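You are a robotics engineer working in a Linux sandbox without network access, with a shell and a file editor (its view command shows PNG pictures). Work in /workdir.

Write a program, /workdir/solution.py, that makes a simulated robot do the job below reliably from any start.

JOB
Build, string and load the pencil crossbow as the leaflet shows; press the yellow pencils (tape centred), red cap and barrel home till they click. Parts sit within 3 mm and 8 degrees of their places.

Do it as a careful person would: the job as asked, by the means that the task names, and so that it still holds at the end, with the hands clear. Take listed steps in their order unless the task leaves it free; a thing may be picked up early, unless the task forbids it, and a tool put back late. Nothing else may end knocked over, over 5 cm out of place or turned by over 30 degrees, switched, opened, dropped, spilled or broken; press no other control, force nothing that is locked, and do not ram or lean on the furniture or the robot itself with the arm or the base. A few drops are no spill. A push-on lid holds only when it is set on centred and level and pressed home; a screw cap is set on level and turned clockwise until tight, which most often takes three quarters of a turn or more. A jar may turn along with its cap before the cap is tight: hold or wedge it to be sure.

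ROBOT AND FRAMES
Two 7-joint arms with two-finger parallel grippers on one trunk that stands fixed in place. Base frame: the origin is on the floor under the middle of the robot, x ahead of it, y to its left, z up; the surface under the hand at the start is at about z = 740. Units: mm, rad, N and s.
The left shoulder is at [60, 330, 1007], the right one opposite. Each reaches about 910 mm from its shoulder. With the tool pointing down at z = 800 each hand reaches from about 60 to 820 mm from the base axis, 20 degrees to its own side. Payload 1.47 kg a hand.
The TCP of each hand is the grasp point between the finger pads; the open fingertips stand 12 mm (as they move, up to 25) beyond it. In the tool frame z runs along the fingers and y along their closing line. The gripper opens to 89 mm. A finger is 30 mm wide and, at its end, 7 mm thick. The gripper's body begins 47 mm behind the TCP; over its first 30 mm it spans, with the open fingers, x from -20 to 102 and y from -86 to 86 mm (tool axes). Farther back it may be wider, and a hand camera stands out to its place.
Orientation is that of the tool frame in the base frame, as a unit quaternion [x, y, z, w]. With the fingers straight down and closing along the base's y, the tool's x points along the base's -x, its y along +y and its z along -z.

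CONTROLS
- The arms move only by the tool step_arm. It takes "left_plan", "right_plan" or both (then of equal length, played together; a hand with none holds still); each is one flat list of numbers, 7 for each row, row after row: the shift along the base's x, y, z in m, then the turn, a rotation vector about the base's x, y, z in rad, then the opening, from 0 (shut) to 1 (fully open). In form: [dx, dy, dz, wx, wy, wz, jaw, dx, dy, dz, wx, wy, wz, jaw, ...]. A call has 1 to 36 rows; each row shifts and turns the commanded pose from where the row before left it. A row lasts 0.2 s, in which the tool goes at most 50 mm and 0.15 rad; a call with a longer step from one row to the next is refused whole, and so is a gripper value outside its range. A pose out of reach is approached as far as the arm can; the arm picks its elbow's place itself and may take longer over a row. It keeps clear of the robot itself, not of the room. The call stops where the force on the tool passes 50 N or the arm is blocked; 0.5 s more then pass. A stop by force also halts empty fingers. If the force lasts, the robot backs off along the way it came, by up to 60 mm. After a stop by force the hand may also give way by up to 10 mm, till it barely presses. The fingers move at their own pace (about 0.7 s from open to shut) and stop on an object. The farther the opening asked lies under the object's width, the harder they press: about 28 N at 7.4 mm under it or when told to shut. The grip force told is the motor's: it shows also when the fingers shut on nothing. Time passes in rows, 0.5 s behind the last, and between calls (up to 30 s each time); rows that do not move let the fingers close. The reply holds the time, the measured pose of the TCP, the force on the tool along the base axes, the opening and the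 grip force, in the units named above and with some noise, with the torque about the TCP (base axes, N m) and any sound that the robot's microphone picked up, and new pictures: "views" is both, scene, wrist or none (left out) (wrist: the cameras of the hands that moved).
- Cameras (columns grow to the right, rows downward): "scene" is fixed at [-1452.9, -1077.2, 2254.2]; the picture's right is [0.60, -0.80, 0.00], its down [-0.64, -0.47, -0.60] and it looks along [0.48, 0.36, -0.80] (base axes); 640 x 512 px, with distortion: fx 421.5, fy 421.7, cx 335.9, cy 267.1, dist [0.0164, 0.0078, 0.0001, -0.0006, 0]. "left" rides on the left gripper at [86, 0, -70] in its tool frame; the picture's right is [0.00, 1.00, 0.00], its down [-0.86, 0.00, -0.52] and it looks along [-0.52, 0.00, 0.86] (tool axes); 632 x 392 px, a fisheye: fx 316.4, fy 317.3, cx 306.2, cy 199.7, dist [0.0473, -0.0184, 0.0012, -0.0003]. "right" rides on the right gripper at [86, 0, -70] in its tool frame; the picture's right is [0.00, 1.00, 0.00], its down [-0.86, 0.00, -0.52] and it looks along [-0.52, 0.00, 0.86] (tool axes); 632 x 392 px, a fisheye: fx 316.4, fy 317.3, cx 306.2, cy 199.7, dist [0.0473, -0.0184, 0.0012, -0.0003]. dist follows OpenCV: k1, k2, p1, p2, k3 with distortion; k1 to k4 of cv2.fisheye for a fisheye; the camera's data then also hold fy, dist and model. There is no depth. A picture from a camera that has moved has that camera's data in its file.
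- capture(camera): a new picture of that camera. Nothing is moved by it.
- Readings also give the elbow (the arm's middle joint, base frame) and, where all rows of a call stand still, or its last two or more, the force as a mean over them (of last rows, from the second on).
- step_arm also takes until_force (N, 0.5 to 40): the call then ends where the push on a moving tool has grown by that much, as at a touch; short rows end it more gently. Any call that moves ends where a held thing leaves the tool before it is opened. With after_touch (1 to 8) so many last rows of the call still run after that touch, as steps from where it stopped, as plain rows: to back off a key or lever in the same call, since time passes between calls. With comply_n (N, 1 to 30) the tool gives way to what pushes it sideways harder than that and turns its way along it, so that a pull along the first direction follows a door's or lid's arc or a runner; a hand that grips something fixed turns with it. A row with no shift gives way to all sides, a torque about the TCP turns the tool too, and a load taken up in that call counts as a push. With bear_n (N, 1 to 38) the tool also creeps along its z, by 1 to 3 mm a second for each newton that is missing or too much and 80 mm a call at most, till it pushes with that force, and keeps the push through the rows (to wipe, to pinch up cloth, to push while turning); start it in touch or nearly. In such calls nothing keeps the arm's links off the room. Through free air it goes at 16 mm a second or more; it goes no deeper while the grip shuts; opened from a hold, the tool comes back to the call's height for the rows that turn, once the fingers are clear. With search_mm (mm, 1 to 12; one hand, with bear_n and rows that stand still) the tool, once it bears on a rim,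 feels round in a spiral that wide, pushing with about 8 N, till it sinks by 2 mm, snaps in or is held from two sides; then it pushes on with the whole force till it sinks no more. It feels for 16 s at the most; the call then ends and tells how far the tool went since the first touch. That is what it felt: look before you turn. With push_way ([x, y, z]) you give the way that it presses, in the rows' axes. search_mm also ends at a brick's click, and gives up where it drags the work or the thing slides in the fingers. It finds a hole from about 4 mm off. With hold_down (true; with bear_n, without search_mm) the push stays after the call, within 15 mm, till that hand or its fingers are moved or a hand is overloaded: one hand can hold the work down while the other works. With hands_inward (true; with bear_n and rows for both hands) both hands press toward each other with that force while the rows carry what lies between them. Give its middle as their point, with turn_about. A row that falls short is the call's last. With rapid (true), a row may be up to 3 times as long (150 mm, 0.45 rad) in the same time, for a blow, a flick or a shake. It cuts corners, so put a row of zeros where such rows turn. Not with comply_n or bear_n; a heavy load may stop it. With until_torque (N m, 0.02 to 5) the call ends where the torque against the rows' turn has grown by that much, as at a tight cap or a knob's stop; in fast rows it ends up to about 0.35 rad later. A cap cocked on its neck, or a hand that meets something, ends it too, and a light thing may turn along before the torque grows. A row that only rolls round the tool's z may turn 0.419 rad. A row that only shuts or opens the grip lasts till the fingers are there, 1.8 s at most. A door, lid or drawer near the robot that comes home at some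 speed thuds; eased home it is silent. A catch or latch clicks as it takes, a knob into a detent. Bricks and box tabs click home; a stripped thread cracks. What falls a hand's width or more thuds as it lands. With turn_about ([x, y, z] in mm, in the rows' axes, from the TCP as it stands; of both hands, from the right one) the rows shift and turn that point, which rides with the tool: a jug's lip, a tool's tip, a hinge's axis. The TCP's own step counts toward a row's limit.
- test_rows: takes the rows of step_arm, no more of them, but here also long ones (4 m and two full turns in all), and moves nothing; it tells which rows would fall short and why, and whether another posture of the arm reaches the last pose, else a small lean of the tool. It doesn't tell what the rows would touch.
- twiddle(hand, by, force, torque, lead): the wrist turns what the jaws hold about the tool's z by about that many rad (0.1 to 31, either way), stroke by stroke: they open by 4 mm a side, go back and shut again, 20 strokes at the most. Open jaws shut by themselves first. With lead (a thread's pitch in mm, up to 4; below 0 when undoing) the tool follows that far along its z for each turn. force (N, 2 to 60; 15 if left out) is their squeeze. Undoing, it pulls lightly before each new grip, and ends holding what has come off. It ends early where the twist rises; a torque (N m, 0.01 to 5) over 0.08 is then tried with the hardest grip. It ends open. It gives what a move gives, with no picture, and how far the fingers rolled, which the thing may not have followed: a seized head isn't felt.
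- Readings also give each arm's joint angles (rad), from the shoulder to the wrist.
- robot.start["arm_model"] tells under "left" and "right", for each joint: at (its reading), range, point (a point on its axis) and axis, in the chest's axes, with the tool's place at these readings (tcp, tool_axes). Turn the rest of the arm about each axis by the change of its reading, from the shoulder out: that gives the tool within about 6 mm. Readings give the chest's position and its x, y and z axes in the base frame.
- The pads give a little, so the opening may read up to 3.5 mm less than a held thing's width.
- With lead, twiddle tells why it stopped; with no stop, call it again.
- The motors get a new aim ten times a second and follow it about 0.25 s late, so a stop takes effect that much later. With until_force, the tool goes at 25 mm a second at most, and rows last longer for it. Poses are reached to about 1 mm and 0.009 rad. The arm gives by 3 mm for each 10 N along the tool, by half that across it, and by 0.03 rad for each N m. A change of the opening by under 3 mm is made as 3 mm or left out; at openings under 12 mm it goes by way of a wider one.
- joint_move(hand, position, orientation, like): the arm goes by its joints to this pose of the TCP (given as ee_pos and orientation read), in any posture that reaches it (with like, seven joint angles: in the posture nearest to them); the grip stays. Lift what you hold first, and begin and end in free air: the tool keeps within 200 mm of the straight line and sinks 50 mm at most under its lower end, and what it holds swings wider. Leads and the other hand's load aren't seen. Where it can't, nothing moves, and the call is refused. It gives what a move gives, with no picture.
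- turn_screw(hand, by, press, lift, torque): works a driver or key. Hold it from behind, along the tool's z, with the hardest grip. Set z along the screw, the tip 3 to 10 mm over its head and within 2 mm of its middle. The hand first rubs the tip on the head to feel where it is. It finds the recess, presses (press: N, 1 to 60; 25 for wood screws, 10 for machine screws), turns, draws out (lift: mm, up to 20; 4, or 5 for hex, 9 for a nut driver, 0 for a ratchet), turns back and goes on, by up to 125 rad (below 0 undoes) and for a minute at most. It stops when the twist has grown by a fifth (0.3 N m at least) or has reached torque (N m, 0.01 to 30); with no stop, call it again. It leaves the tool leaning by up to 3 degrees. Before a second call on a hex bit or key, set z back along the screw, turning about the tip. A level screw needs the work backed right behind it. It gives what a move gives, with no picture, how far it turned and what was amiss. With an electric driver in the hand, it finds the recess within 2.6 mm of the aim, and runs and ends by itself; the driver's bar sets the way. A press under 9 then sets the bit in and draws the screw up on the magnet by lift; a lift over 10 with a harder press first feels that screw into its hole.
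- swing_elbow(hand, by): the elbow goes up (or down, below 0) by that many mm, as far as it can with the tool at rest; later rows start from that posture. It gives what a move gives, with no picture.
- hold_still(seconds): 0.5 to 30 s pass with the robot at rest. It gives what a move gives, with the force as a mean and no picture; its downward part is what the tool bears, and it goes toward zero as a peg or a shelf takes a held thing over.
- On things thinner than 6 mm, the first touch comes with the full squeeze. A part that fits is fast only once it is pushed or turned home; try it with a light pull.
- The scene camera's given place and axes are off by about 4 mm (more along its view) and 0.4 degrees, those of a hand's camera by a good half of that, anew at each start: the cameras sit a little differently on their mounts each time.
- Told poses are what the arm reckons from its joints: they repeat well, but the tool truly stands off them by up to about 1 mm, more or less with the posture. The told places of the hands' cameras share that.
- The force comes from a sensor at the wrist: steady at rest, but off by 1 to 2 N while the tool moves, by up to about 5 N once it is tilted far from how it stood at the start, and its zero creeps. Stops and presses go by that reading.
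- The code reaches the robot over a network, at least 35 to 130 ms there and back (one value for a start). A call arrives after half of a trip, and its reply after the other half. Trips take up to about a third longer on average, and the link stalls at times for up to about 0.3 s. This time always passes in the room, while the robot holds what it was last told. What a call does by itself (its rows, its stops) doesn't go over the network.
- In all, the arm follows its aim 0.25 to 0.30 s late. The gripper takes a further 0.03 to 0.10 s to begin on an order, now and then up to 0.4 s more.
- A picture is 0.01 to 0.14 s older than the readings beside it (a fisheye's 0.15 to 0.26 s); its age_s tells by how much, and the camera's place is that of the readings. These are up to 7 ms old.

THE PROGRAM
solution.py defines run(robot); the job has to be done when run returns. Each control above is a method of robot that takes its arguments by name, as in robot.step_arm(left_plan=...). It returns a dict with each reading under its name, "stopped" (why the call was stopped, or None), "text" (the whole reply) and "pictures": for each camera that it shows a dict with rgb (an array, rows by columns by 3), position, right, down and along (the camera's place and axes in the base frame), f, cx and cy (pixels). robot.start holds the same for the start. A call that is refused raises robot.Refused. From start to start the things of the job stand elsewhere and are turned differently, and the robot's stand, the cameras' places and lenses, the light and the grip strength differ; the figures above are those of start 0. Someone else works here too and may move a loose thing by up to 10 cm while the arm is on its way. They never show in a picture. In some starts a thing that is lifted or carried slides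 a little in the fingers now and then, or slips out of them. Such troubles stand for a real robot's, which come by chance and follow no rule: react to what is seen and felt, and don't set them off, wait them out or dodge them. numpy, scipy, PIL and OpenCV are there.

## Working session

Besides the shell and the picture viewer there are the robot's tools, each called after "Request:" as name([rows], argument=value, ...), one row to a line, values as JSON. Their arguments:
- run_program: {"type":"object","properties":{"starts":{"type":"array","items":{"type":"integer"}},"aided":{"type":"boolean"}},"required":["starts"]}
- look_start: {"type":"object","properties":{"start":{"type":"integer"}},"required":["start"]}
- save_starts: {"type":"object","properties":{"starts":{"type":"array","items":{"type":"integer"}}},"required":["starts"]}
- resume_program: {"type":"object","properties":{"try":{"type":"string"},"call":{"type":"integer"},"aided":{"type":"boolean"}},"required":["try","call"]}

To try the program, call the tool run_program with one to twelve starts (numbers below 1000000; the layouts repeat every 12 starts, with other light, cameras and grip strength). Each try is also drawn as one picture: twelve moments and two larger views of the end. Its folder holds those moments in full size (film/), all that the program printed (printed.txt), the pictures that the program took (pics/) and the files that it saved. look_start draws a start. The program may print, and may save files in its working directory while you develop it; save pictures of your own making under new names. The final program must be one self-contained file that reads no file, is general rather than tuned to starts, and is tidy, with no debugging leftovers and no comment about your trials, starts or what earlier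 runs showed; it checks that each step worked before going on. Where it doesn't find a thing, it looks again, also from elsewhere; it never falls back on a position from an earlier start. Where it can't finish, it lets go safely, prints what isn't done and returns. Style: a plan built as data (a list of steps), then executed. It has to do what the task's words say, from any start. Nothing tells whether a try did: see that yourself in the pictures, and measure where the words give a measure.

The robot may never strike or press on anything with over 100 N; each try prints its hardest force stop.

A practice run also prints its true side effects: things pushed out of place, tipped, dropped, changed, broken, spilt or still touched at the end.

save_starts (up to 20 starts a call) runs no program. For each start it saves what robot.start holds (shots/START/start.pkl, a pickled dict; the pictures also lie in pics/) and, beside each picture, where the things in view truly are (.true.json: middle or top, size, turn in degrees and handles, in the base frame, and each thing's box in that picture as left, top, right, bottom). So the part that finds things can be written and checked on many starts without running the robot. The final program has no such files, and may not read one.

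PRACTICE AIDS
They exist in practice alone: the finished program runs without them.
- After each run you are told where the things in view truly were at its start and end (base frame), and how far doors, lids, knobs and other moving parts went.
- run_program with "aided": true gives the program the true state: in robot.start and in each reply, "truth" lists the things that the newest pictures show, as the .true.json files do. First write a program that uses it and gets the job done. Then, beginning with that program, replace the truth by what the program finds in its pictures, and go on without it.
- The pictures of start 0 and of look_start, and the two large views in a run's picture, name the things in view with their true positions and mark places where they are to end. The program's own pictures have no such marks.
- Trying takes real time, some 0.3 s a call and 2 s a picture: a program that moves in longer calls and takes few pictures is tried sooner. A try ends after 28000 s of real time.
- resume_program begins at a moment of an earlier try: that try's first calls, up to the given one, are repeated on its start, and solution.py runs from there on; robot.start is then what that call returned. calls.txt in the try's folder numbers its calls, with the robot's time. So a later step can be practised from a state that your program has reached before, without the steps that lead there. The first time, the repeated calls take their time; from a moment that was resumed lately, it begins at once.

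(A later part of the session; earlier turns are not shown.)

Request:
run_program(starts=[132,133,134,135,136,137,138,139,140,141,142,143], aided=true)

```text
start 132: the program ran to its end; ended at 871 s after 660 calls; force stops 0; side effects: none; picture: runs/027_start132/film.png
truly, at the start (base frame, mm): crossbow jig middle [391.0, 184.0, 774.0], turned -94.0 degrees; stock pencil middle [384.0, 457.0, 765.0], turned 2.0 degrees; stock pencil middle [385.0, 417.0, 765.0], turned 2.0 degrees; cross saddle middle [350.0, -268.0, 750.0], turned -61.0 degrees; wound band middle [530.0, 201.0, 746.0], turned -32.0 degrees; wound band middle [405.0, -88.0, 755.0], turned -90.0 degrees; banded clothes peg middle [334.0, -55.0, 763.0], turned 116.0 degrees; string tip middle [333.0, 23.0, 751.0], turned 16.0 degrees; string tip middle [350.0, -7.0, 763.0], turned 101.0 degrees; eraser-tipped dart middle [320.0, 375.0, 766.0], turned -178.0 degrees; taped pencil middle [382.0, 537.0, 765.0], turned -88.0 degrees; taped pencil middle [383.0, 497.0, 765.0], turned -88.0 degrees; cross cap middle [551.0, -160.0, 754.0], turned 111.0 degrees; short barrel middle [447.0, 378.0, 765.0], turned 2.0 degrees; clip board middle [400.0, -103.0, 750.0], turned -90.0 degrees; bowstring middle [327.0, 5.0, 753.0]
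truly, at the end (base frame, mm): crossbow jig middle [391.0, 184.0, 774.0], turned -94.0 degrees; stock pencil middle [389.0, 203.0, 804.0], turned -91.0 degrees; stock pencil middle [398.0, 202.0, 804.0], turned -90.0 degrees; cross saddle middle [386.0, 186.0, 776.0], turned -54.0 degrees; wound band middle [530.0, 201.0, 746.0], turned -32.0 degrees; wound band middle [405.0, -88.0, 755.0], turned -90.0 degrees; banded clothes peg middle [334.0, -55.0, 763.0], turned 116.0 degrees; string tip middle [333.0, 23.0, 751.0], turned 16.0 degrees; string tip middle [350.0, -7.0, 763.0], turned 101.0 degrees; eraser-tipped dart middle [320.0, 375.0, 766.0], turned -178.0 degrees; taped pencil middle [388.0, 143.0, 797.0], turned -94.0 degrees; taped pencil middle [388.0, 135.0, 797.0], turned 86.0 degrees; cross cap middle [387.0, 121.0, 813.0], turned -92.0 degrees; short barrel middle [447.0, 378.0, 765.0], turned 2.0 degrees; pencil board middle [374.0, 456.0, 753.0], turned -88.0 degrees
165 FAILURE the first yellow pencil is not in its place lay>verify
424 FAILURE the cap did not click press
484 FAILURE the cap did not click press
528 FAILURE the cap is not in its place press>lay>verify
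609 FAILURE the cap is not in its place press>lay>verify
656 FAILURE the cap is not in its place press>lay>verify
Stopped because the cap is not in its place. Not done: press cap; thread_on right band; thread_on left band; thread_on peg; straighten right tip; lay barrel; press barrel; first_tip right tip; confirm right band; second_tip left tip; confirm left band; check_string left tip; load dart; confirm right tip; confirm peg
calls 660 cpu 109

start 133: the program ran to its end; ended at 1366 s after 1098 calls; force stops 0; side effects: none; picture: runs/027_start133/film.png
truly, at the start (base frame, mm): crossbow jig middle [515.0, 84.0, 774.0], turned -91.0 degrees; stock pencil middle [516.0, 369.0, 765.0], turned 16.0 degrees; stock pencil middle [527.0, 331.0, 765.0], turned 16.0 degrees; cross saddle middle [354.0, -292.0, 759.0], turned 41.0 degrees; wound band middle [644.0, 39.0, 746.0], turned 162.0 degrees; wound band middle [505.0, -188.0, 755.0], turned -90.0 degrees; banded clothes peg middle [432.0, -175.0, 763.0], turned 34.0 degrees; string tip middle [565.0, -117.0, 764.0], turned -109.0 degrees; string tip middle [591.0, -126.0, 763.0], turned 82.0 degrees; eraser-tipped dart middle [474.0, 275.0, 766.0], turned -164.0 degrees; taped pencil middle [495.0, 447.0, 765.0], turned -74.0 degrees; taped pencil middle [506.0, 408.0, 765.0], turned -74.0 degrees; cross cap middle [374.0, -365.0, 748.0], turned -178.0 degrees; short barrel middle [596.0, 308.0, 765.0], turned 16.0 degrees; bowstring middle [573.0, -111.0, 759.0]; clip board middle [500.0, -203.0, 750.0], turned -90.0 degrees
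truly, at the end (base frame, mm): crossbow jig middle [512.0, 82.0, 774.0], turned -92.0 degrees; stock pencil middle [509.0, 101.0, 804.0], turned -93.0 degrees; stock pencil middle [517.0, 100.0, 804.0], turned -93.0 degrees; cross saddle middle [510.0, 38.0, 798.0], turned 88.0 degrees; wound band middle [457.0, 39.0, 796.0], turned -92.0 degrees; wound band middle [565.0, 35.0, 796.0], turned -92.0 degrees; banded clothes peg middle [517.0, 186.0, 811.0], turned -92.0 degrees; string tip middle [432.0, 41.0, 804.0], turned -92.0 degrees; string tip middle [589.0, 34.0, 804.0], turned 88.0 degrees; eraser-tipped dart middle [508.0, -21.0, 814.0], turned -93.0 degrees; taped pencil middle [510.0, 42.0, 797.0], turned -92.0 degrees; taped pencil middle [510.0, 33.0, 797.0], turned -92.0 degrees; cross cap middle [509.0, 19.0, 810.0], turned -92.0 degrees; short barrel middle [508.0, -11.0, 815.0], turned -92.0 degrees; pencil board middle [507.0, 367.0, 753.0], turned -74.0 degrees
The crossbow is built, strung and loaded.
calls 1098 cpu 177

start 134: the program ran to its end; ended at 1513 s after 1178 calls; force stops 0; side effects: none; picture: runs/027_start134/film.png
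truly, at the start (base frame, mm): crossbow jig middle [472.0, 41.0, 774.0], turned -93.0 degrees; stock pencil middle [484.0, 309.0, 765.0], turned 7.0 degrees; stock pencil middle [489.0, 270.0, 765.0], turned 7.0 degrees; cross saddle middle [613.0, -85.0, 750.0], turned -12.0 degrees; wound band middle [307.0, -100.0, 746.0], turned -178.0 degrees; wound band middle [455.0, -238.0, 755.0], turned -90.0 degrees; banded clothes peg middle [505.0, -317.0, 758.0], turned -27.0 degrees; string tip middle [658.0, -323.0, 750.0], turned 111.0 degrees; string tip middle [646.0, -377.0, 748.0], turned 127.0 degrees; eraser-tipped dart middle [429.0, 221.0, 766.0], turned -173.0 degrees; taped pencil middle [474.0, 389.0, 765.0], turned -83.0 degrees; taped pencil middle [479.0, 349.0, 765.0], turned -83.0 degrees; cross cap middle [339.0, -424.0, 748.0], turned -28.0 degrees; short barrel middle [554.0, 237.0, 765.0], turned 7.0 degrees; clip board middle [450.0, -253.0, 750.0], turned -90.0 degrees; bowstring middle [636.0, -330.0, 741.0]
truly, at the end (base frame, mm): crossbow jig middle [377.0, 43.0, 774.0], turned -93.0 degrees; stock pencil middle [374.0, 61.0, 805.0], turned -91.0 degrees; stock pencil middle [382.0, 60.0, 805.0], turned -92.0 degrees; cross saddle middle [375.0, -3.0, 802.0], turned -1.0 degrees; wound band middle [340.0, -2.0, 806.0], turned -92.0 degrees; wound band middle [449.0, -5.0, 792.0], turned -92.0 degrees; banded clothes peg middle [380.0, 147.0, 809.0], turned -90.0 degrees; string tip middle [319.0, 0.0, 815.0], turned -91.0 degrees; string tip middle [459.0, -8.0, 812.0], turned 86.0 degrees; eraser-tipped dart middle [429.0, 221.0, 766.0], turned -173.0 degrees; taped pencil middle [396.0, 1.0, 799.0], turned -92.0 degrees; taped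 pencil middle [396.0, -8.0, 799.0], turned -92.0 degrees; cross cap middle [377.0, -21.0, 815.0], turned -91.0 degrees; short barrel middle [377.0, -51.0, 822.0], turned -91.0 degrees; pencil board middle [474.0, 308.0, 753.0], turned -83.0 degrees; clip board middle [450.0, -253.0, 750.0], turned -90.0 degrees
78 FAILURE the jig was not made out survey>calibrate
1066 FAILURE the left tip did not meet its guides second_tip>mount>enter
1089 FAILURE the left tip is not in its place second_tip>verify
1104 FAILURE the left tip is not in its place second_tip>verify
1157 FAILURE the left tip is not in its place second_tip>verify
1174 FAILURE the left tip is not in its place second_tip>verify
Stopped because the left tip is not in its place. Not done: second_tip left tip; confirm left band; check_string left tip; load dart; confirm right tip; confirm peg
calls 1178 cpu 239

start 135: the program ran to its end; ended at 1440 s after 1126 calls; force stops 0; side effects: none; picture: runs/027_start135/film.png
truly, at the start (base frame, mm): crossbow jig middle [531.0, 130.0, 774.0], turned -76.0 degrees; stock pencil middle [494.0, 421.0, 765.0], turned 2.0 degrees; stock pencil middle [495.0, 381.0, 765.0], turned 2.0 degrees; cross saddle middle [690.0, -257.0, 750.0], turned 95.0 degrees; wound band middle [610.0, -324.0, 746.0], turned 137.0 degrees; wound band middle [498.0, -127.0, 755.0], turned -92.0 degrees; banded clothes peg middle [350.0, -219.0, 763.0], turned -49.0 degrees; string tip middle [523.0, -112.0, 763.0], turned 56.0 degrees; string tip middle [587.0, -170.0, 757.0], turned 18.0 degrees; eraser-tipped dart middle [430.0, 339.0, 766.0], turned -178.0 degrees; taped pencil middle [491.0, 501.0, 765.0], turned -88.0 degrees; taped pencil middle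 [492.0, 461.0, 765.0], turned -88.0 degrees; cross cap middle [577.0, -67.0, 757.0], turned -91.0 degrees; short barrel middle [556.0, 342.0, 765.0], turned 2.0 degrees; clip board middle [493.0, -142.0, 750.0], turned -92.0 degrees; bowstring middle [544.0, -155.0, 753.0]
truly, at the end (base frame, mm): crossbow jig middle [530.0, 129.0, 774.0], turned -76.0 degrees; stock pencil middle [522.0, 146.0, 804.0], turned -76.0 degrees; stock pencil middle [530.0, 148.0, 804.0], turned -76.0 degrees; cross saddle middle [541.0, 86.0, 798.0], turned 104.0 degrees; wound band middle [593.0, 99.0, 796.0], turned 104.0 degrees; wound band middle [490.0, 73.0, 796.0], turned -75.0 degrees; banded clothes peg middle [505.0, 230.0, 811.0], turned -76.0 degrees; string tip middle [618.0, 105.0, 804.0], turned 104.0 degrees; string tip middle [465.0, 67.0, 804.0], turned -76.0 degrees; eraser-tipped dart middle [556.0, 29.0, 814.0], turned -76.0 degrees; taped pencil middle [540.0, 90.0, 797.0], turned -76.0 degrees; taped pencil middle [542.0, 82.0, 797.0], turned -76.0 degrees; cross cap middle [546.0, 68.0, 810.0], turned -76.0 degrees; short barrel middle [553.0, 38.0, 815.0], turned -76.0 degrees; pencil board middle [484.0, 421.0, 753.0], turned -88.0 degrees
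The crossbow is built, strung and loaded.
calls 1126 cpu 191

start 136: the program ran to its end; ended at 1714 s after 1313 calls; force stops 0; side effects: none; picture: runs/027_start136/film.png
truly, at the start (base frame, mm): crossbow jig middle [445.0, 134.0, 774.0], turned -95.0 degrees; stock pencil middle [437.0, 396.0, 765.0], turned 3.0 degrees; stock pencil middle [439.0, 356.0, 765.0], turned 3.0 degrees; cross saddle middle [430.0, -296.0, 758.0], turned -127.0 degrees; wound band middle [307.0, 218.0, 746.0], turned 77.0 degrees; wound band middle [438.0, -167.0, 755.0], turned -89.0 degrees; banded clothes peg middle [336.0, -249.0, 763.0], turned 1.0 degrees; string tip middle [552.0, 13.0, 751.0], turned -65.0 degrees; string tip middle [406.0, -11.0, 751.0], turned -111.0 degrees; eraser-tipped dart middle [374.0, 313.0, 766.0], turned -177.0 degrees; taped pencil middle [433.0, 476.0, 765.0], turned -87.0 degrees; taped pencil middle [435.0, 436.0, 765.0], turned -87.0 degrees; cross cap middle [736.0, -222.0, 748.0], turned 124.0 degrees; short barrel middle [501.0, 318.0, 765.0], turned 3.0 degrees; clip board middle [433.0, -182.0, 750.0], turned -89.0 degrees; bowstring middle [479.0, -15.0, 743.0]
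truly, at the end (base frame, mm): crossbow jig middle [446.0, 133.0, 774.0], turned -95.0 degrees; stock pencil middle [443.0, 152.0, 804.0], turned -95.0 degrees; stock pencil middle [451.0, 151.0, 804.0], turned -95.0 degrees; cross saddle middle [442.0, 88.0, 798.0], turned -95.0 degrees; wound band middle [389.0, 93.0, 796.0], turned 85.0 degrees; wound band middle [495.0, 84.0, 796.0], turned -96.0 degrees; banded clothes peg middle [453.0, 237.0, 810.0], turned -93.0 degrees; string tip middle [520.0, 82.0, 804.0], turned 85.0 degrees; string tip middle [363.0, 96.0, 804.0], turned -95.0 degrees; eraser-tipped dart middle [464.0, -4.0, 761.0], turned -129.0 degrees; taped pencil middle [442.0, 93.0, 797.0], turned -95.0 degrees; taped pencil middle [441.0, 84.0, 797.0], turned -95.0 degrees; cross cap middle [440.0, 70.0, 811.0], turned -96.0 degrees; short barrel middle [437.0, 40.0, 817.0], turned -96.0 degrees; pencil board middle [427.0, 395.0, 753.0], turned -87.0 degrees
1065 FAILURE the dart did not meet its guides load>mount>enter
1100 FAILURE the dart slipped out of the fingers load>mount>travel><genexpr>>swing>check_load
1234 FAILURE no dart was found load>locate
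1291 FAILURE the left hand found no way to its aim load>mount>fetch>pick>travel
1310 FAILURE the left hand found no way to its aim load>mount>fetch>pick>travel
Stopped because the left hand found no way to its aim. Not done: load dart; confirm right tip; confirm peg
calls 1313 cpu 200

start 137: the program ran to its end; ended at 1596 s after 1155 calls; force stops 0; side effects: none; picture: runs/027_start137/film.png
truly, at the start (base frame, mm): crossbow jig middle [622.0, 65.0, 774.0], turned -89.0 degrees; stock pencil middle [633.0, 360.0, 765.0], turned 10.0 degrees; stock pencil middle [640.0, 321.0, 765.0], turned 10.0 degrees; cross saddle middle [781.0, -32.0, 750.0], turned 25.0 degrees; wound band middle [528.0, -211.0, 755.0], turned -11.0 degrees; wound band middle [581.0, -189.0, 755.0], turned -94.0 degrees; banded clothes peg middle [634.0, -353.0, 750.0], turned -180.0 degrees; string tip middle [626.0, -81.0, 751.0], turned -23.0 degrees; string tip middle [552.0, -74.0, 753.0], turned -10.0 degrees; eraser-tipped dart middle [581.0, 270.0, 766.0], turned -170.0 degrees; taped pencil middle [618.0, 439.0, 765.0], turned -80.0 degrees; taped pencil middle [626.0, 400.0, 765.0], turned -80.0 degrees; cross cap middle [677.0, -189.0, 757.0], turned 40.0 degrees; short barrel middle [706.0, 291.0, 765.0], turned 10.0 degrees; clip board middle [575.0, -204.0, 750.0], turned -94.0 degrees; bowstring middle [589.0, -61.0, 760.0]
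truly, at the end (base frame, mm): crossbow jig middle [622.0, 64.0, 774.0], turned -89.0 degrees; stock pencil middle [618.0, 82.0, 804.0], turned -89.0 degrees; stock pencil middle [626.0, 83.0, 804.0], turned -89.0 degrees; cross saddle middle [623.0, 20.0, 798.0], turned 91.0 degrees; wound band middle [678.0, 21.0, 796.0], turned 91.0 degrees; wound band middle [571.0, 18.0, 796.0], turned -89.0 degrees; banded clothes peg middle [621.0, 168.0, 811.0], turned -89.0 degrees; string tip middle [702.0, 21.0, 804.0], turned 91.0 degrees; string tip middle [544.0, 18.0, 804.0], turned -89.0 degrees; eraser-tipped dart middle [624.0, -39.0, 814.0], turned -88.0 degrees; taped pencil middle [623.0, 24.0, 797.0], turned -89.0 degrees; taped pencil middle [623.0, 15.0, 797.0], turned -89.0 degrees; cross cap middle [623.0, 1.0, 810.0], turned -89.0 degrees; short barrel middle [624.0, -29.0, 815.0], turned -89.0 degrees
The crossbow is built, strung and loaded.
calls 1155 cpu 204

start 138: the program ran to its end; ended at 1514 s after 1133 calls; force stops 0; side effects: none; picture: runs/027_start138/film.png
truly, at the start (base frame, mm): crossbow jig middle [482.0, 93.0, 774.0], turned -91.0 degrees; stock pencil middle [485.0, 366.0, 765.0], turned 7.0 degrees; stock pencil middle [490.0, 327.0, 765.0], turned 7.0 degrees; cross saddle middle [431.0, -72.0, 755.0], turned -92.0 degrees; wound band middle [357.0, 76.0, 746.0], turned 101.0 degrees; wound band middle [436.0, -179.0, 755.0], turned -93.0 degrees; banded clothes peg middle [517.0, -216.0, 763.0], turned 68.0 degrees; string tip middle [369.0, -90.0, 766.0], turned 132.0 degrees; string tip middle [355.0, -235.0, 763.0], turned 129.0 degrees; eraser-tipped dart middle [430.0, 279.0, 766.0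], turned -173.0 degrees; taped pencil middle [475.0, 446.0, 765.0], turned -83.0 degrees; taped pencil middle [480.0, 406.0, 765.0], turned -83.0 degrees; cross cap middle [677.0, -305.0, 748.0], turned -110.0 degrees; short barrel middle [555.0, 294.0, 765.0], turned 7.0 degrees; bowstring middle [362.0, -162.0, 775.0]; clip board middle [431.0, -193.0, 750.0], turned -93.0 degrees
truly, at the end (base frame, mm): crossbow jig middle [482.0, 93.0, 774.0], turned -91.0 degrees; stock pencil middle [479.0, 111.0, 804.0], turned -91.0 degrees; stock pencil middle [487.0, 111.0, 804.0], turned -91.0 degrees; wound band middle [427.0, 49.0, 796.0], turned 89.0 degrees; wound band middle [535.0, 47.0, 796.0], turned -91.0 degrees; banded clothes peg middle [485.0, 196.0, 811.0], turned -91.0 degrees; string tip middle [403.0, 49.0, 804.0], turned -91.0 degrees; string tip middle [560.0, 46.0, 804.0], turned 89.0 degrees; eraser-tipped dart middle [480.0, -11.0, 814.0], turned -91.0 degrees; taped pencil middle [481.0, 52.0, 797.0], turned -91.0 degrees; taped pencil middle [481.0, 44.0, 797.0], turned -91.0 degrees; cross cap middle [481.0, 29.0, 810.0], turned -91.0 degrees; short barrel middle [480.0, -1.0, 815.0], turned -91.0 degrees; pencil board middle [475.0, 365.0, 753.0], turned -83.0 degrees
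The crossbow is built, strung and loaded.
calls 1133 cpu 176

start 139: the program ran to its end; ended at 1805 s after 1440 calls; force stops 0; side effects: none; picture: runs/027_start139/film.png
truly, at the start (base frame, mm): crossbow jig middle [444.0, 185.0, 774.0], turned -85.0 degrees; stock pencil middle [449.0, 474.0, 765.0], turned -6.0 degrees; stock pencil middle [445.0, 434.0, 765.0], turned -6.0 degrees; cross saddle middle [506.0, -165.0, 759.0], turned -63.0 degrees; wound band middle [266.0, 1.0, 746.0], turned -93.0 degrees; wound band middle [429.0, -76.0, 755.0], turned -92.0 degrees; banded clothes peg middle [364.0, -260.0, 754.0], turned -32.0 degrees; string tip middle [562.0, 81.0, 752.0], turned 5.0 degrees; string tip middle [547.0, 51.0, 748.0], turned -37.0 degrees; eraser-tipped dart middle [374.0, 402.0, 766.0], turned 174.0 degrees; taped pencil middle [459.0, 553.0, 765.0], turned -96.0 degrees; taped pencil middle [454.0, 514.0, 765.0], turned -96.0 degrees; cross cap middle [607.0, 248.0, 748.0], turned -153.0 degrees; short barrel middle [500.0, 387.0, 765.0], turned -6.0 degrees; clip board middle [424.0, -91.0, 750.0], turned -92.0 degrees; pencil board middle [440.0, 475.0, 753.0], turned -96.0 degrees
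truly, at the end (base frame, mm): crossbow jig middle [444.0, 185.0, 774.0], turned -85.0 degrees; stock pencil middle [439.0, 201.0, 806.0], turned -84.0 degrees; stock pencil middle [447.0, 202.0, 806.0], turned -84.0 degrees; cross saddle middle [448.0, 140.0, 798.0], turned 5.0 degrees; wound band middle [394.0, 135.0, 796.0], turned -86.0 degrees; wound band middle [502.0, 144.0, 796.0], turned -86.0 degrees; banded clothes peg middle [433.0, 287.0, 808.0], turned -82.0 degrees; string tip middle [369.0, 134.0, 804.0], turned -85.0 degrees; string tip middle [526.0, 146.0, 804.0], turned 95.0 degrees; eraser-tipped dart middle [394.0, -29.0, 753.0], turned -85.0 degrees; taped pencil middle [447.0, 144.0, 797.0], turned -85.0 degrees; taped pencil middle [448.0, 136.0, 797.0], turned -85.0 degrees; cross cap middle [452.0, 123.0, 816.0], turned -82.0 degrees; short barrel middle [457.0, 93.0, 824.0], turned -82.0 degrees; pencil board middle [440.0, 475.0, 753.0], turned -96.0 degrees
1205 FAILURE no dart was found load>locate
1272 FAILURE the dart did not meet its guides load>mount>enter
1312 FAILURE the jig is not where it was load>mount>enter>sight_load
1386 FAILURE the dart did not meet its guides load>mount>enter
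1425 FAILURE the jig is not where it was load>mount>enter>sight_load
Stopped because the jig is not where it was. Not done: load dart; confirm right tip; confirm peg
calls 1440 cpu 211

start 140: the program ran to its end; ended at 1576 s after 1171 calls; force stops 0; side effects: none; picture: runs/027_start140/film.png
truly, at the start (base frame, mm): crossbow jig middle [394.0, 36.0, 774.0], turned -97.0 degrees; stock pencil middle [394.0, 326.0, 765.0], turned 5.0 degrees; stock pencil middle [397.0, 286.0, 765.0], turned 5.0 degrees; cross saddle middle [403.0, -379.0, 756.0], turned -106.0 degrees; wound band middle [553.0, 83.0, 746.0], turned -82.0 degrees; wound band middle [396.0, -246.0, 755.0], turned -92.0 degrees; banded clothes peg middle [292.0, -184.0, 763.0], turned 158.0 degrees; string tip middle [340.0, -236.0, 767.0], turned -149.0 degrees; string tip middle [313.0, -251.0, 765.0], turned 147.0 degrees; eraser-tipped dart middle [334.0, 240.0, 766.0], turned -175.0 degrees; taped pencil middle [387.0, 405.0, 765.0], turned -85.0 degrees; taped pencil middle [390.0, 366.0, 765.0], turned -85.0 degrees; cross cap middle [504.0, -180.0, 757.0], turned 164.0 degrees; short barrel middle [460.0, 250.0, 765.0], turned 5.0 degrees; clip board middle [391.0, -261.0, 750.0], turned -92.0 degrees; bowstring middle [330.0, -254.0, 758.0]
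truly, at the end (base frame, mm): crossbow jig middle [394.0, 36.0, 774.0], turned -97.0 degrees; stock pencil middle [392.0, 54.0, 804.0], turned -96.0 degrees; stock pencil middle [400.0, 53.0, 804.0], turned -96.0 degrees; wound band middle [336.0, -3.0, 796.0], turned -96.0 degrees; wound band middle [442.0, -15.0, 796.0], turned -96.0 degrees; banded clothes peg middle [406.0, 139.0, 811.0], turned -97.0 degrees; string tip middle [311.0, 0.0, 804.0], turned -97.0 degrees; string tip middle [467.0, -18.0, 804.0], turned 83.0 degrees; eraser-tipped dart middle [383.0, -68.0, 814.0], turned -95.0 degrees; taped pencil middle [389.0, -5.0, 797.0], turned -96.0 degrees; taped pencil middle [388.0, -13.0, 797.0], turned -96.0 degrees; cross cap middle [387.0, -27.0, 810.0], turned -96.0 degrees; short barrel middle [384.0, -57.0, 815.0], turned -96.0 degrees; pencil board middle [384.0, 324.0, 753.0], turned -85.0 degrees; clip board middle [391.0, -261.0, 750.0], turned -92.0 degrees
The crossbow is built, strung and loaded.
calls 1171 cpu 245

start 141: the program ran to its end; ended at 1437 s after 1130 calls; force stops 0; side effects: none; picture: runs/027_start141/film.png
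truly, at the start (base frame, mm): crossbow jig middle [481.0, 129.0, 774.0], turned -83.0 degrees; stock pencil middle [469.0, 426.0, 765.0], turned 8.0 degrees; stock pencil middle [474.0, 387.0, 765.0], turned 8.0 degrees; cross saddle middle [646.0, 34.0, 750.0], turned 79.0 degrees; wound band middle [410.0, -318.0, 746.0], turned -127.0 degrees; wound band middle [455.0, -138.0, 755.0], turned -90.0 degrees; banded clothes peg middle [304.0, 12.0, 754.0], turned -125.0 degrees; string tip middle [651.0, -227.0, 751.0], turned 15.0 degrees; string tip middle [553.0, -239.0, 763.0], turned 61.0 degrees; eraser-tipped dart middle [414.0, 338.0, 766.0], turned -172.0 degrees; taped pencil middle [457.0, 506.0, 765.0], turned -82.0 degrees; taped pencil middle [463.0, 466.0, 765.0], turned -82.0 degrees; cross cap middle [574.0, -294.0, 750.0], turned -56.0 degrees; short barrel middle [539.0, 355.0, 765.0], turned 8.0 degrees; clip board middle [450.0, -153.0, 750.0], turned -90.0 degrees; pencil board middle [459.0, 425.0, 753.0], turned -82.0 degrees
truly, at the end (base frame, mm): crossbow jig middle [481.0, 129.0, 774.0], turned -82.0 degrees; stock pencil middle [475.0, 146.0, 804.0], turned -82.0 degrees; stock pencil middle [483.0, 147.0, 804.0], turned -82.0 degrees; cross saddle middle [488.0, 85.0, 798.0], turned 98.0 degrees; wound band middle [541.0, 92.0, 796.0], turned -82.0 degrees; wound band middle [435.0, 77.0, 796.0], turned -81.0 degrees; banded clothes peg middle [466.0, 232.0, 811.0], turned -82.0 degrees; string tip middle [409.0, 74.0, 804.0], turned -82.0 degrees; string tip middle [565.0, 95.0, 804.0], turned 98.0 degrees; eraser-tipped dart middle [496.0, 27.0, 814.0], turned -82.0 degrees; taped pencil middle [487.0, 88.0, 797.0], turned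 -82.0 degrees; taped pencil middle [488.0, 80.0, 797.0], turned -82.0 degrees; cross cap middle [490.0, 66.0, 810.0], turned -82.0 degrees; short barrel middle [494.0, 36.0, 815.0], turned -82.0 degrees; pencil board middle [459.0, 425.0, 753.0], turned -82.0 degrees
570 FAILURE the peg slipped out of the fingers thread_on>mount>travel><genexpr>>glide><genexpr>>follow>check_load
The crossbow is built, strung and loaded.
calls 1130 cpu 197

start 142: the program ran to its end; ended at 1517 s after 1177 calls; force stops 0; side effects: none; picture: runs/027_start142/film.png
truly, at the start (base frame, mm): crossbow jig middle [476.0, 135.0, 774.0], turned -88.0 degrees; stock pencil middle [479.0, 429.0, 765.0], turned 12.0 degrees; stock pencil middle [487.0, 390.0, 765.0], turned 12.0 degrees; cross saddle middle [290.0, -185.0, 759.0], turned 113.0 degrees; wound band middle [378.0, -338.0, 746.0], turned 87.0 degrees; wound band middle [434.0, -128.0, 755.0], turned -88.0 degrees; banded clothes peg middle [634.0, -228.0, 754.0], turned 80.0 degrees; string tip middle [588.0, -70.0, 763.0], turned -113.0 degrees; string tip middle [573.0, -159.0, 763.0], turned 171.0 degrees; eraser-tipped dart middle [431.0, 336.0, 766.0], turned -168.0 degrees; taped pencil middle [462.0, 507.0, 765.0], turned -78.0 degrees; taped pencil middle [470.0, 468.0, 765.0], turned -78.0 degrees; cross cap middle [309.0, -261.0, 753.0], turned -157.0 degrees; short barrel middle [555.0, 362.0, 765.0], turned 12.0 degrees; clip board middle [429.0, -144.0, 750.0], turned -88.0 degrees; bowstring middle [555.0, -105.0, 764.0]
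truly, at the end (base frame, mm): crossbow jig middle [476.0, 135.0, 774.0], turned -88.0 degrees; stock pencil middle [471.0, 153.0, 804.0], turned -88.0 degrees; stock pencil middle [479.0, 153.0, 804.0], turned -88.0 degrees; cross saddle middle [477.0, 90.0, 798.0], turned -178.0 degrees; wound band middle [530.0, 92.0, 796.0], turned 92.0 degrees; wound band middle [424.0, 88.0, 796.0], turned -89.0 degrees; banded clothes peg middle [472.0, 238.0, 811.0], turned -88.0 degrees; string tip middle [556.0, 93.0, 805.0], turned 92.0 degrees; string tip middle [398.0, 87.0, 804.0], turned -88.0 degrees; eraser-tipped dart middle [479.0, 32.0, 814.0], turned -87.0 degrees; taped pencil middle [477.0, 94.0, 797.0], turned -88.0 degrees; taped pencil middle [477.0, 86.0, 797.0], turned -88.0 degrees; cross cap middle [478.0, 71.0, 810.0], turned -88.0 degrees; short barrel middle [479.0, 41.0, 815.0], turned -88.0 degrees; pencil board middle [469.0, 426.0, 753.0], turned -78.0 degrees
The crossbow is built, strung and loaded.
calls 1177 cpu 202

start 143: the program ran to its end; ended at 2063 s after 1598 calls; force stops 0; side effects: xb dart is still touched; picture: runs/027_start143/film.png
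truly, at the start (base frame, mm): crossbow jig middle [415.0, 72.0, 774.0], turned -90.0 degrees; stock pencil middle [406.0, 356.0, 765.0], turned 14.0 degrees; stock pencil middle [416.0, 317.0, 765.0], turned 14.0 degrees; cross saddle middle [565.0, 37.0, 750.0], turned -160.0 degrees; wound band middle [259.0, 42.0, 746.0], turned 103.0 degrees; wound band middle [400.0, -193.0, 755.0], turned -90.0 degrees; banded clothes peg middle [336.0, -309.0, 763.0], turned 174.0 degrees; string tip middle [381.0, -163.0, 763.0], turned 20.0 degrees; string tip middle [395.0, -107.0, 765.0], turned 132.0 degrees; eraser-tipped dart middle [362.0, 262.0, 766.0], turned -166.0 degrees; taped pencil middle [387.0, 433.0, 765.0], turned -76.0 degrees; taped pencil middle [396.0, 395.0, 765.0], turned -76.0 degrees; cross cap middle [653.0, -225.0, 748.0], turned -166.0 degrees; short barrel middle [485.0, 292.0, 765.0], turned 14.0 degrees; bowstring middle [398.0, -115.0, 760.0]; clip board middle [395.0, -208.0, 750.0], turned -90.0 degrees
truly, at the end (base frame, mm): crossbow jig middle [404.0, 79.0, 774.0], turned -96.0 degrees; stock pencil middle [402.0, 98.0, 805.0], turned -95.0 degrees; stock pencil middle [410.0, 97.0, 805.0], turned -95.0 degrees; wound band middle [349.0, 39.0, 797.0], turned 87.0 degrees; wound band middle [453.0, 29.0, 797.0], turned -95.0 degrees; string tip middle [478.0, 26.0, 804.0], turned 85.0 degrees; string tip middle [321.0, 42.0, 804.0], turned -96.0 degrees; eraser-tipped dart middle [387.0, -99.0, 829.0], turned -95.0 degrees; taped pencil middle [399.0, 30.0, 797.0], turned -95.0 degrees; cross cap middle [400.0, 16.0, 816.0], turned -91.0 degrees; short barrel middle [400.0, -14.0, 821.0], turned -91.0 degrees; clip board middle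 [394.0, -208.0, 750.0], turned -90.0 degrees; bowstring middle [399.0, 34.0, 817.0]; crossbow leaflet middle [745.0, 43.0, 873.0], turned -100.0 degrees
575 FAILURE the jig is not where it was thread_on>verify>examine
670 FAILURE the jig is not where it was thread_on>verify>examine
759 FAILURE the jig is not where it was thread_on>verify>examine
1397 FAILURE the dart did not meet its guides load>mount>enter
1421 FAILURE the dart is not where it was load>mount>fetch>pick>last_look
1452 FAILURE the jig is not where it was load>mount>enter>sight_load
1527 FAILURE the jig is not where it was load>mount>enter>sight_load
1598 FAILURE the jig is not where it was load>mount>enter>sight_load
Stopped because the jig is not where it was. Not done: load dart; confirm right tip; confirm peg
enough
calls 1598 cpu 227
```

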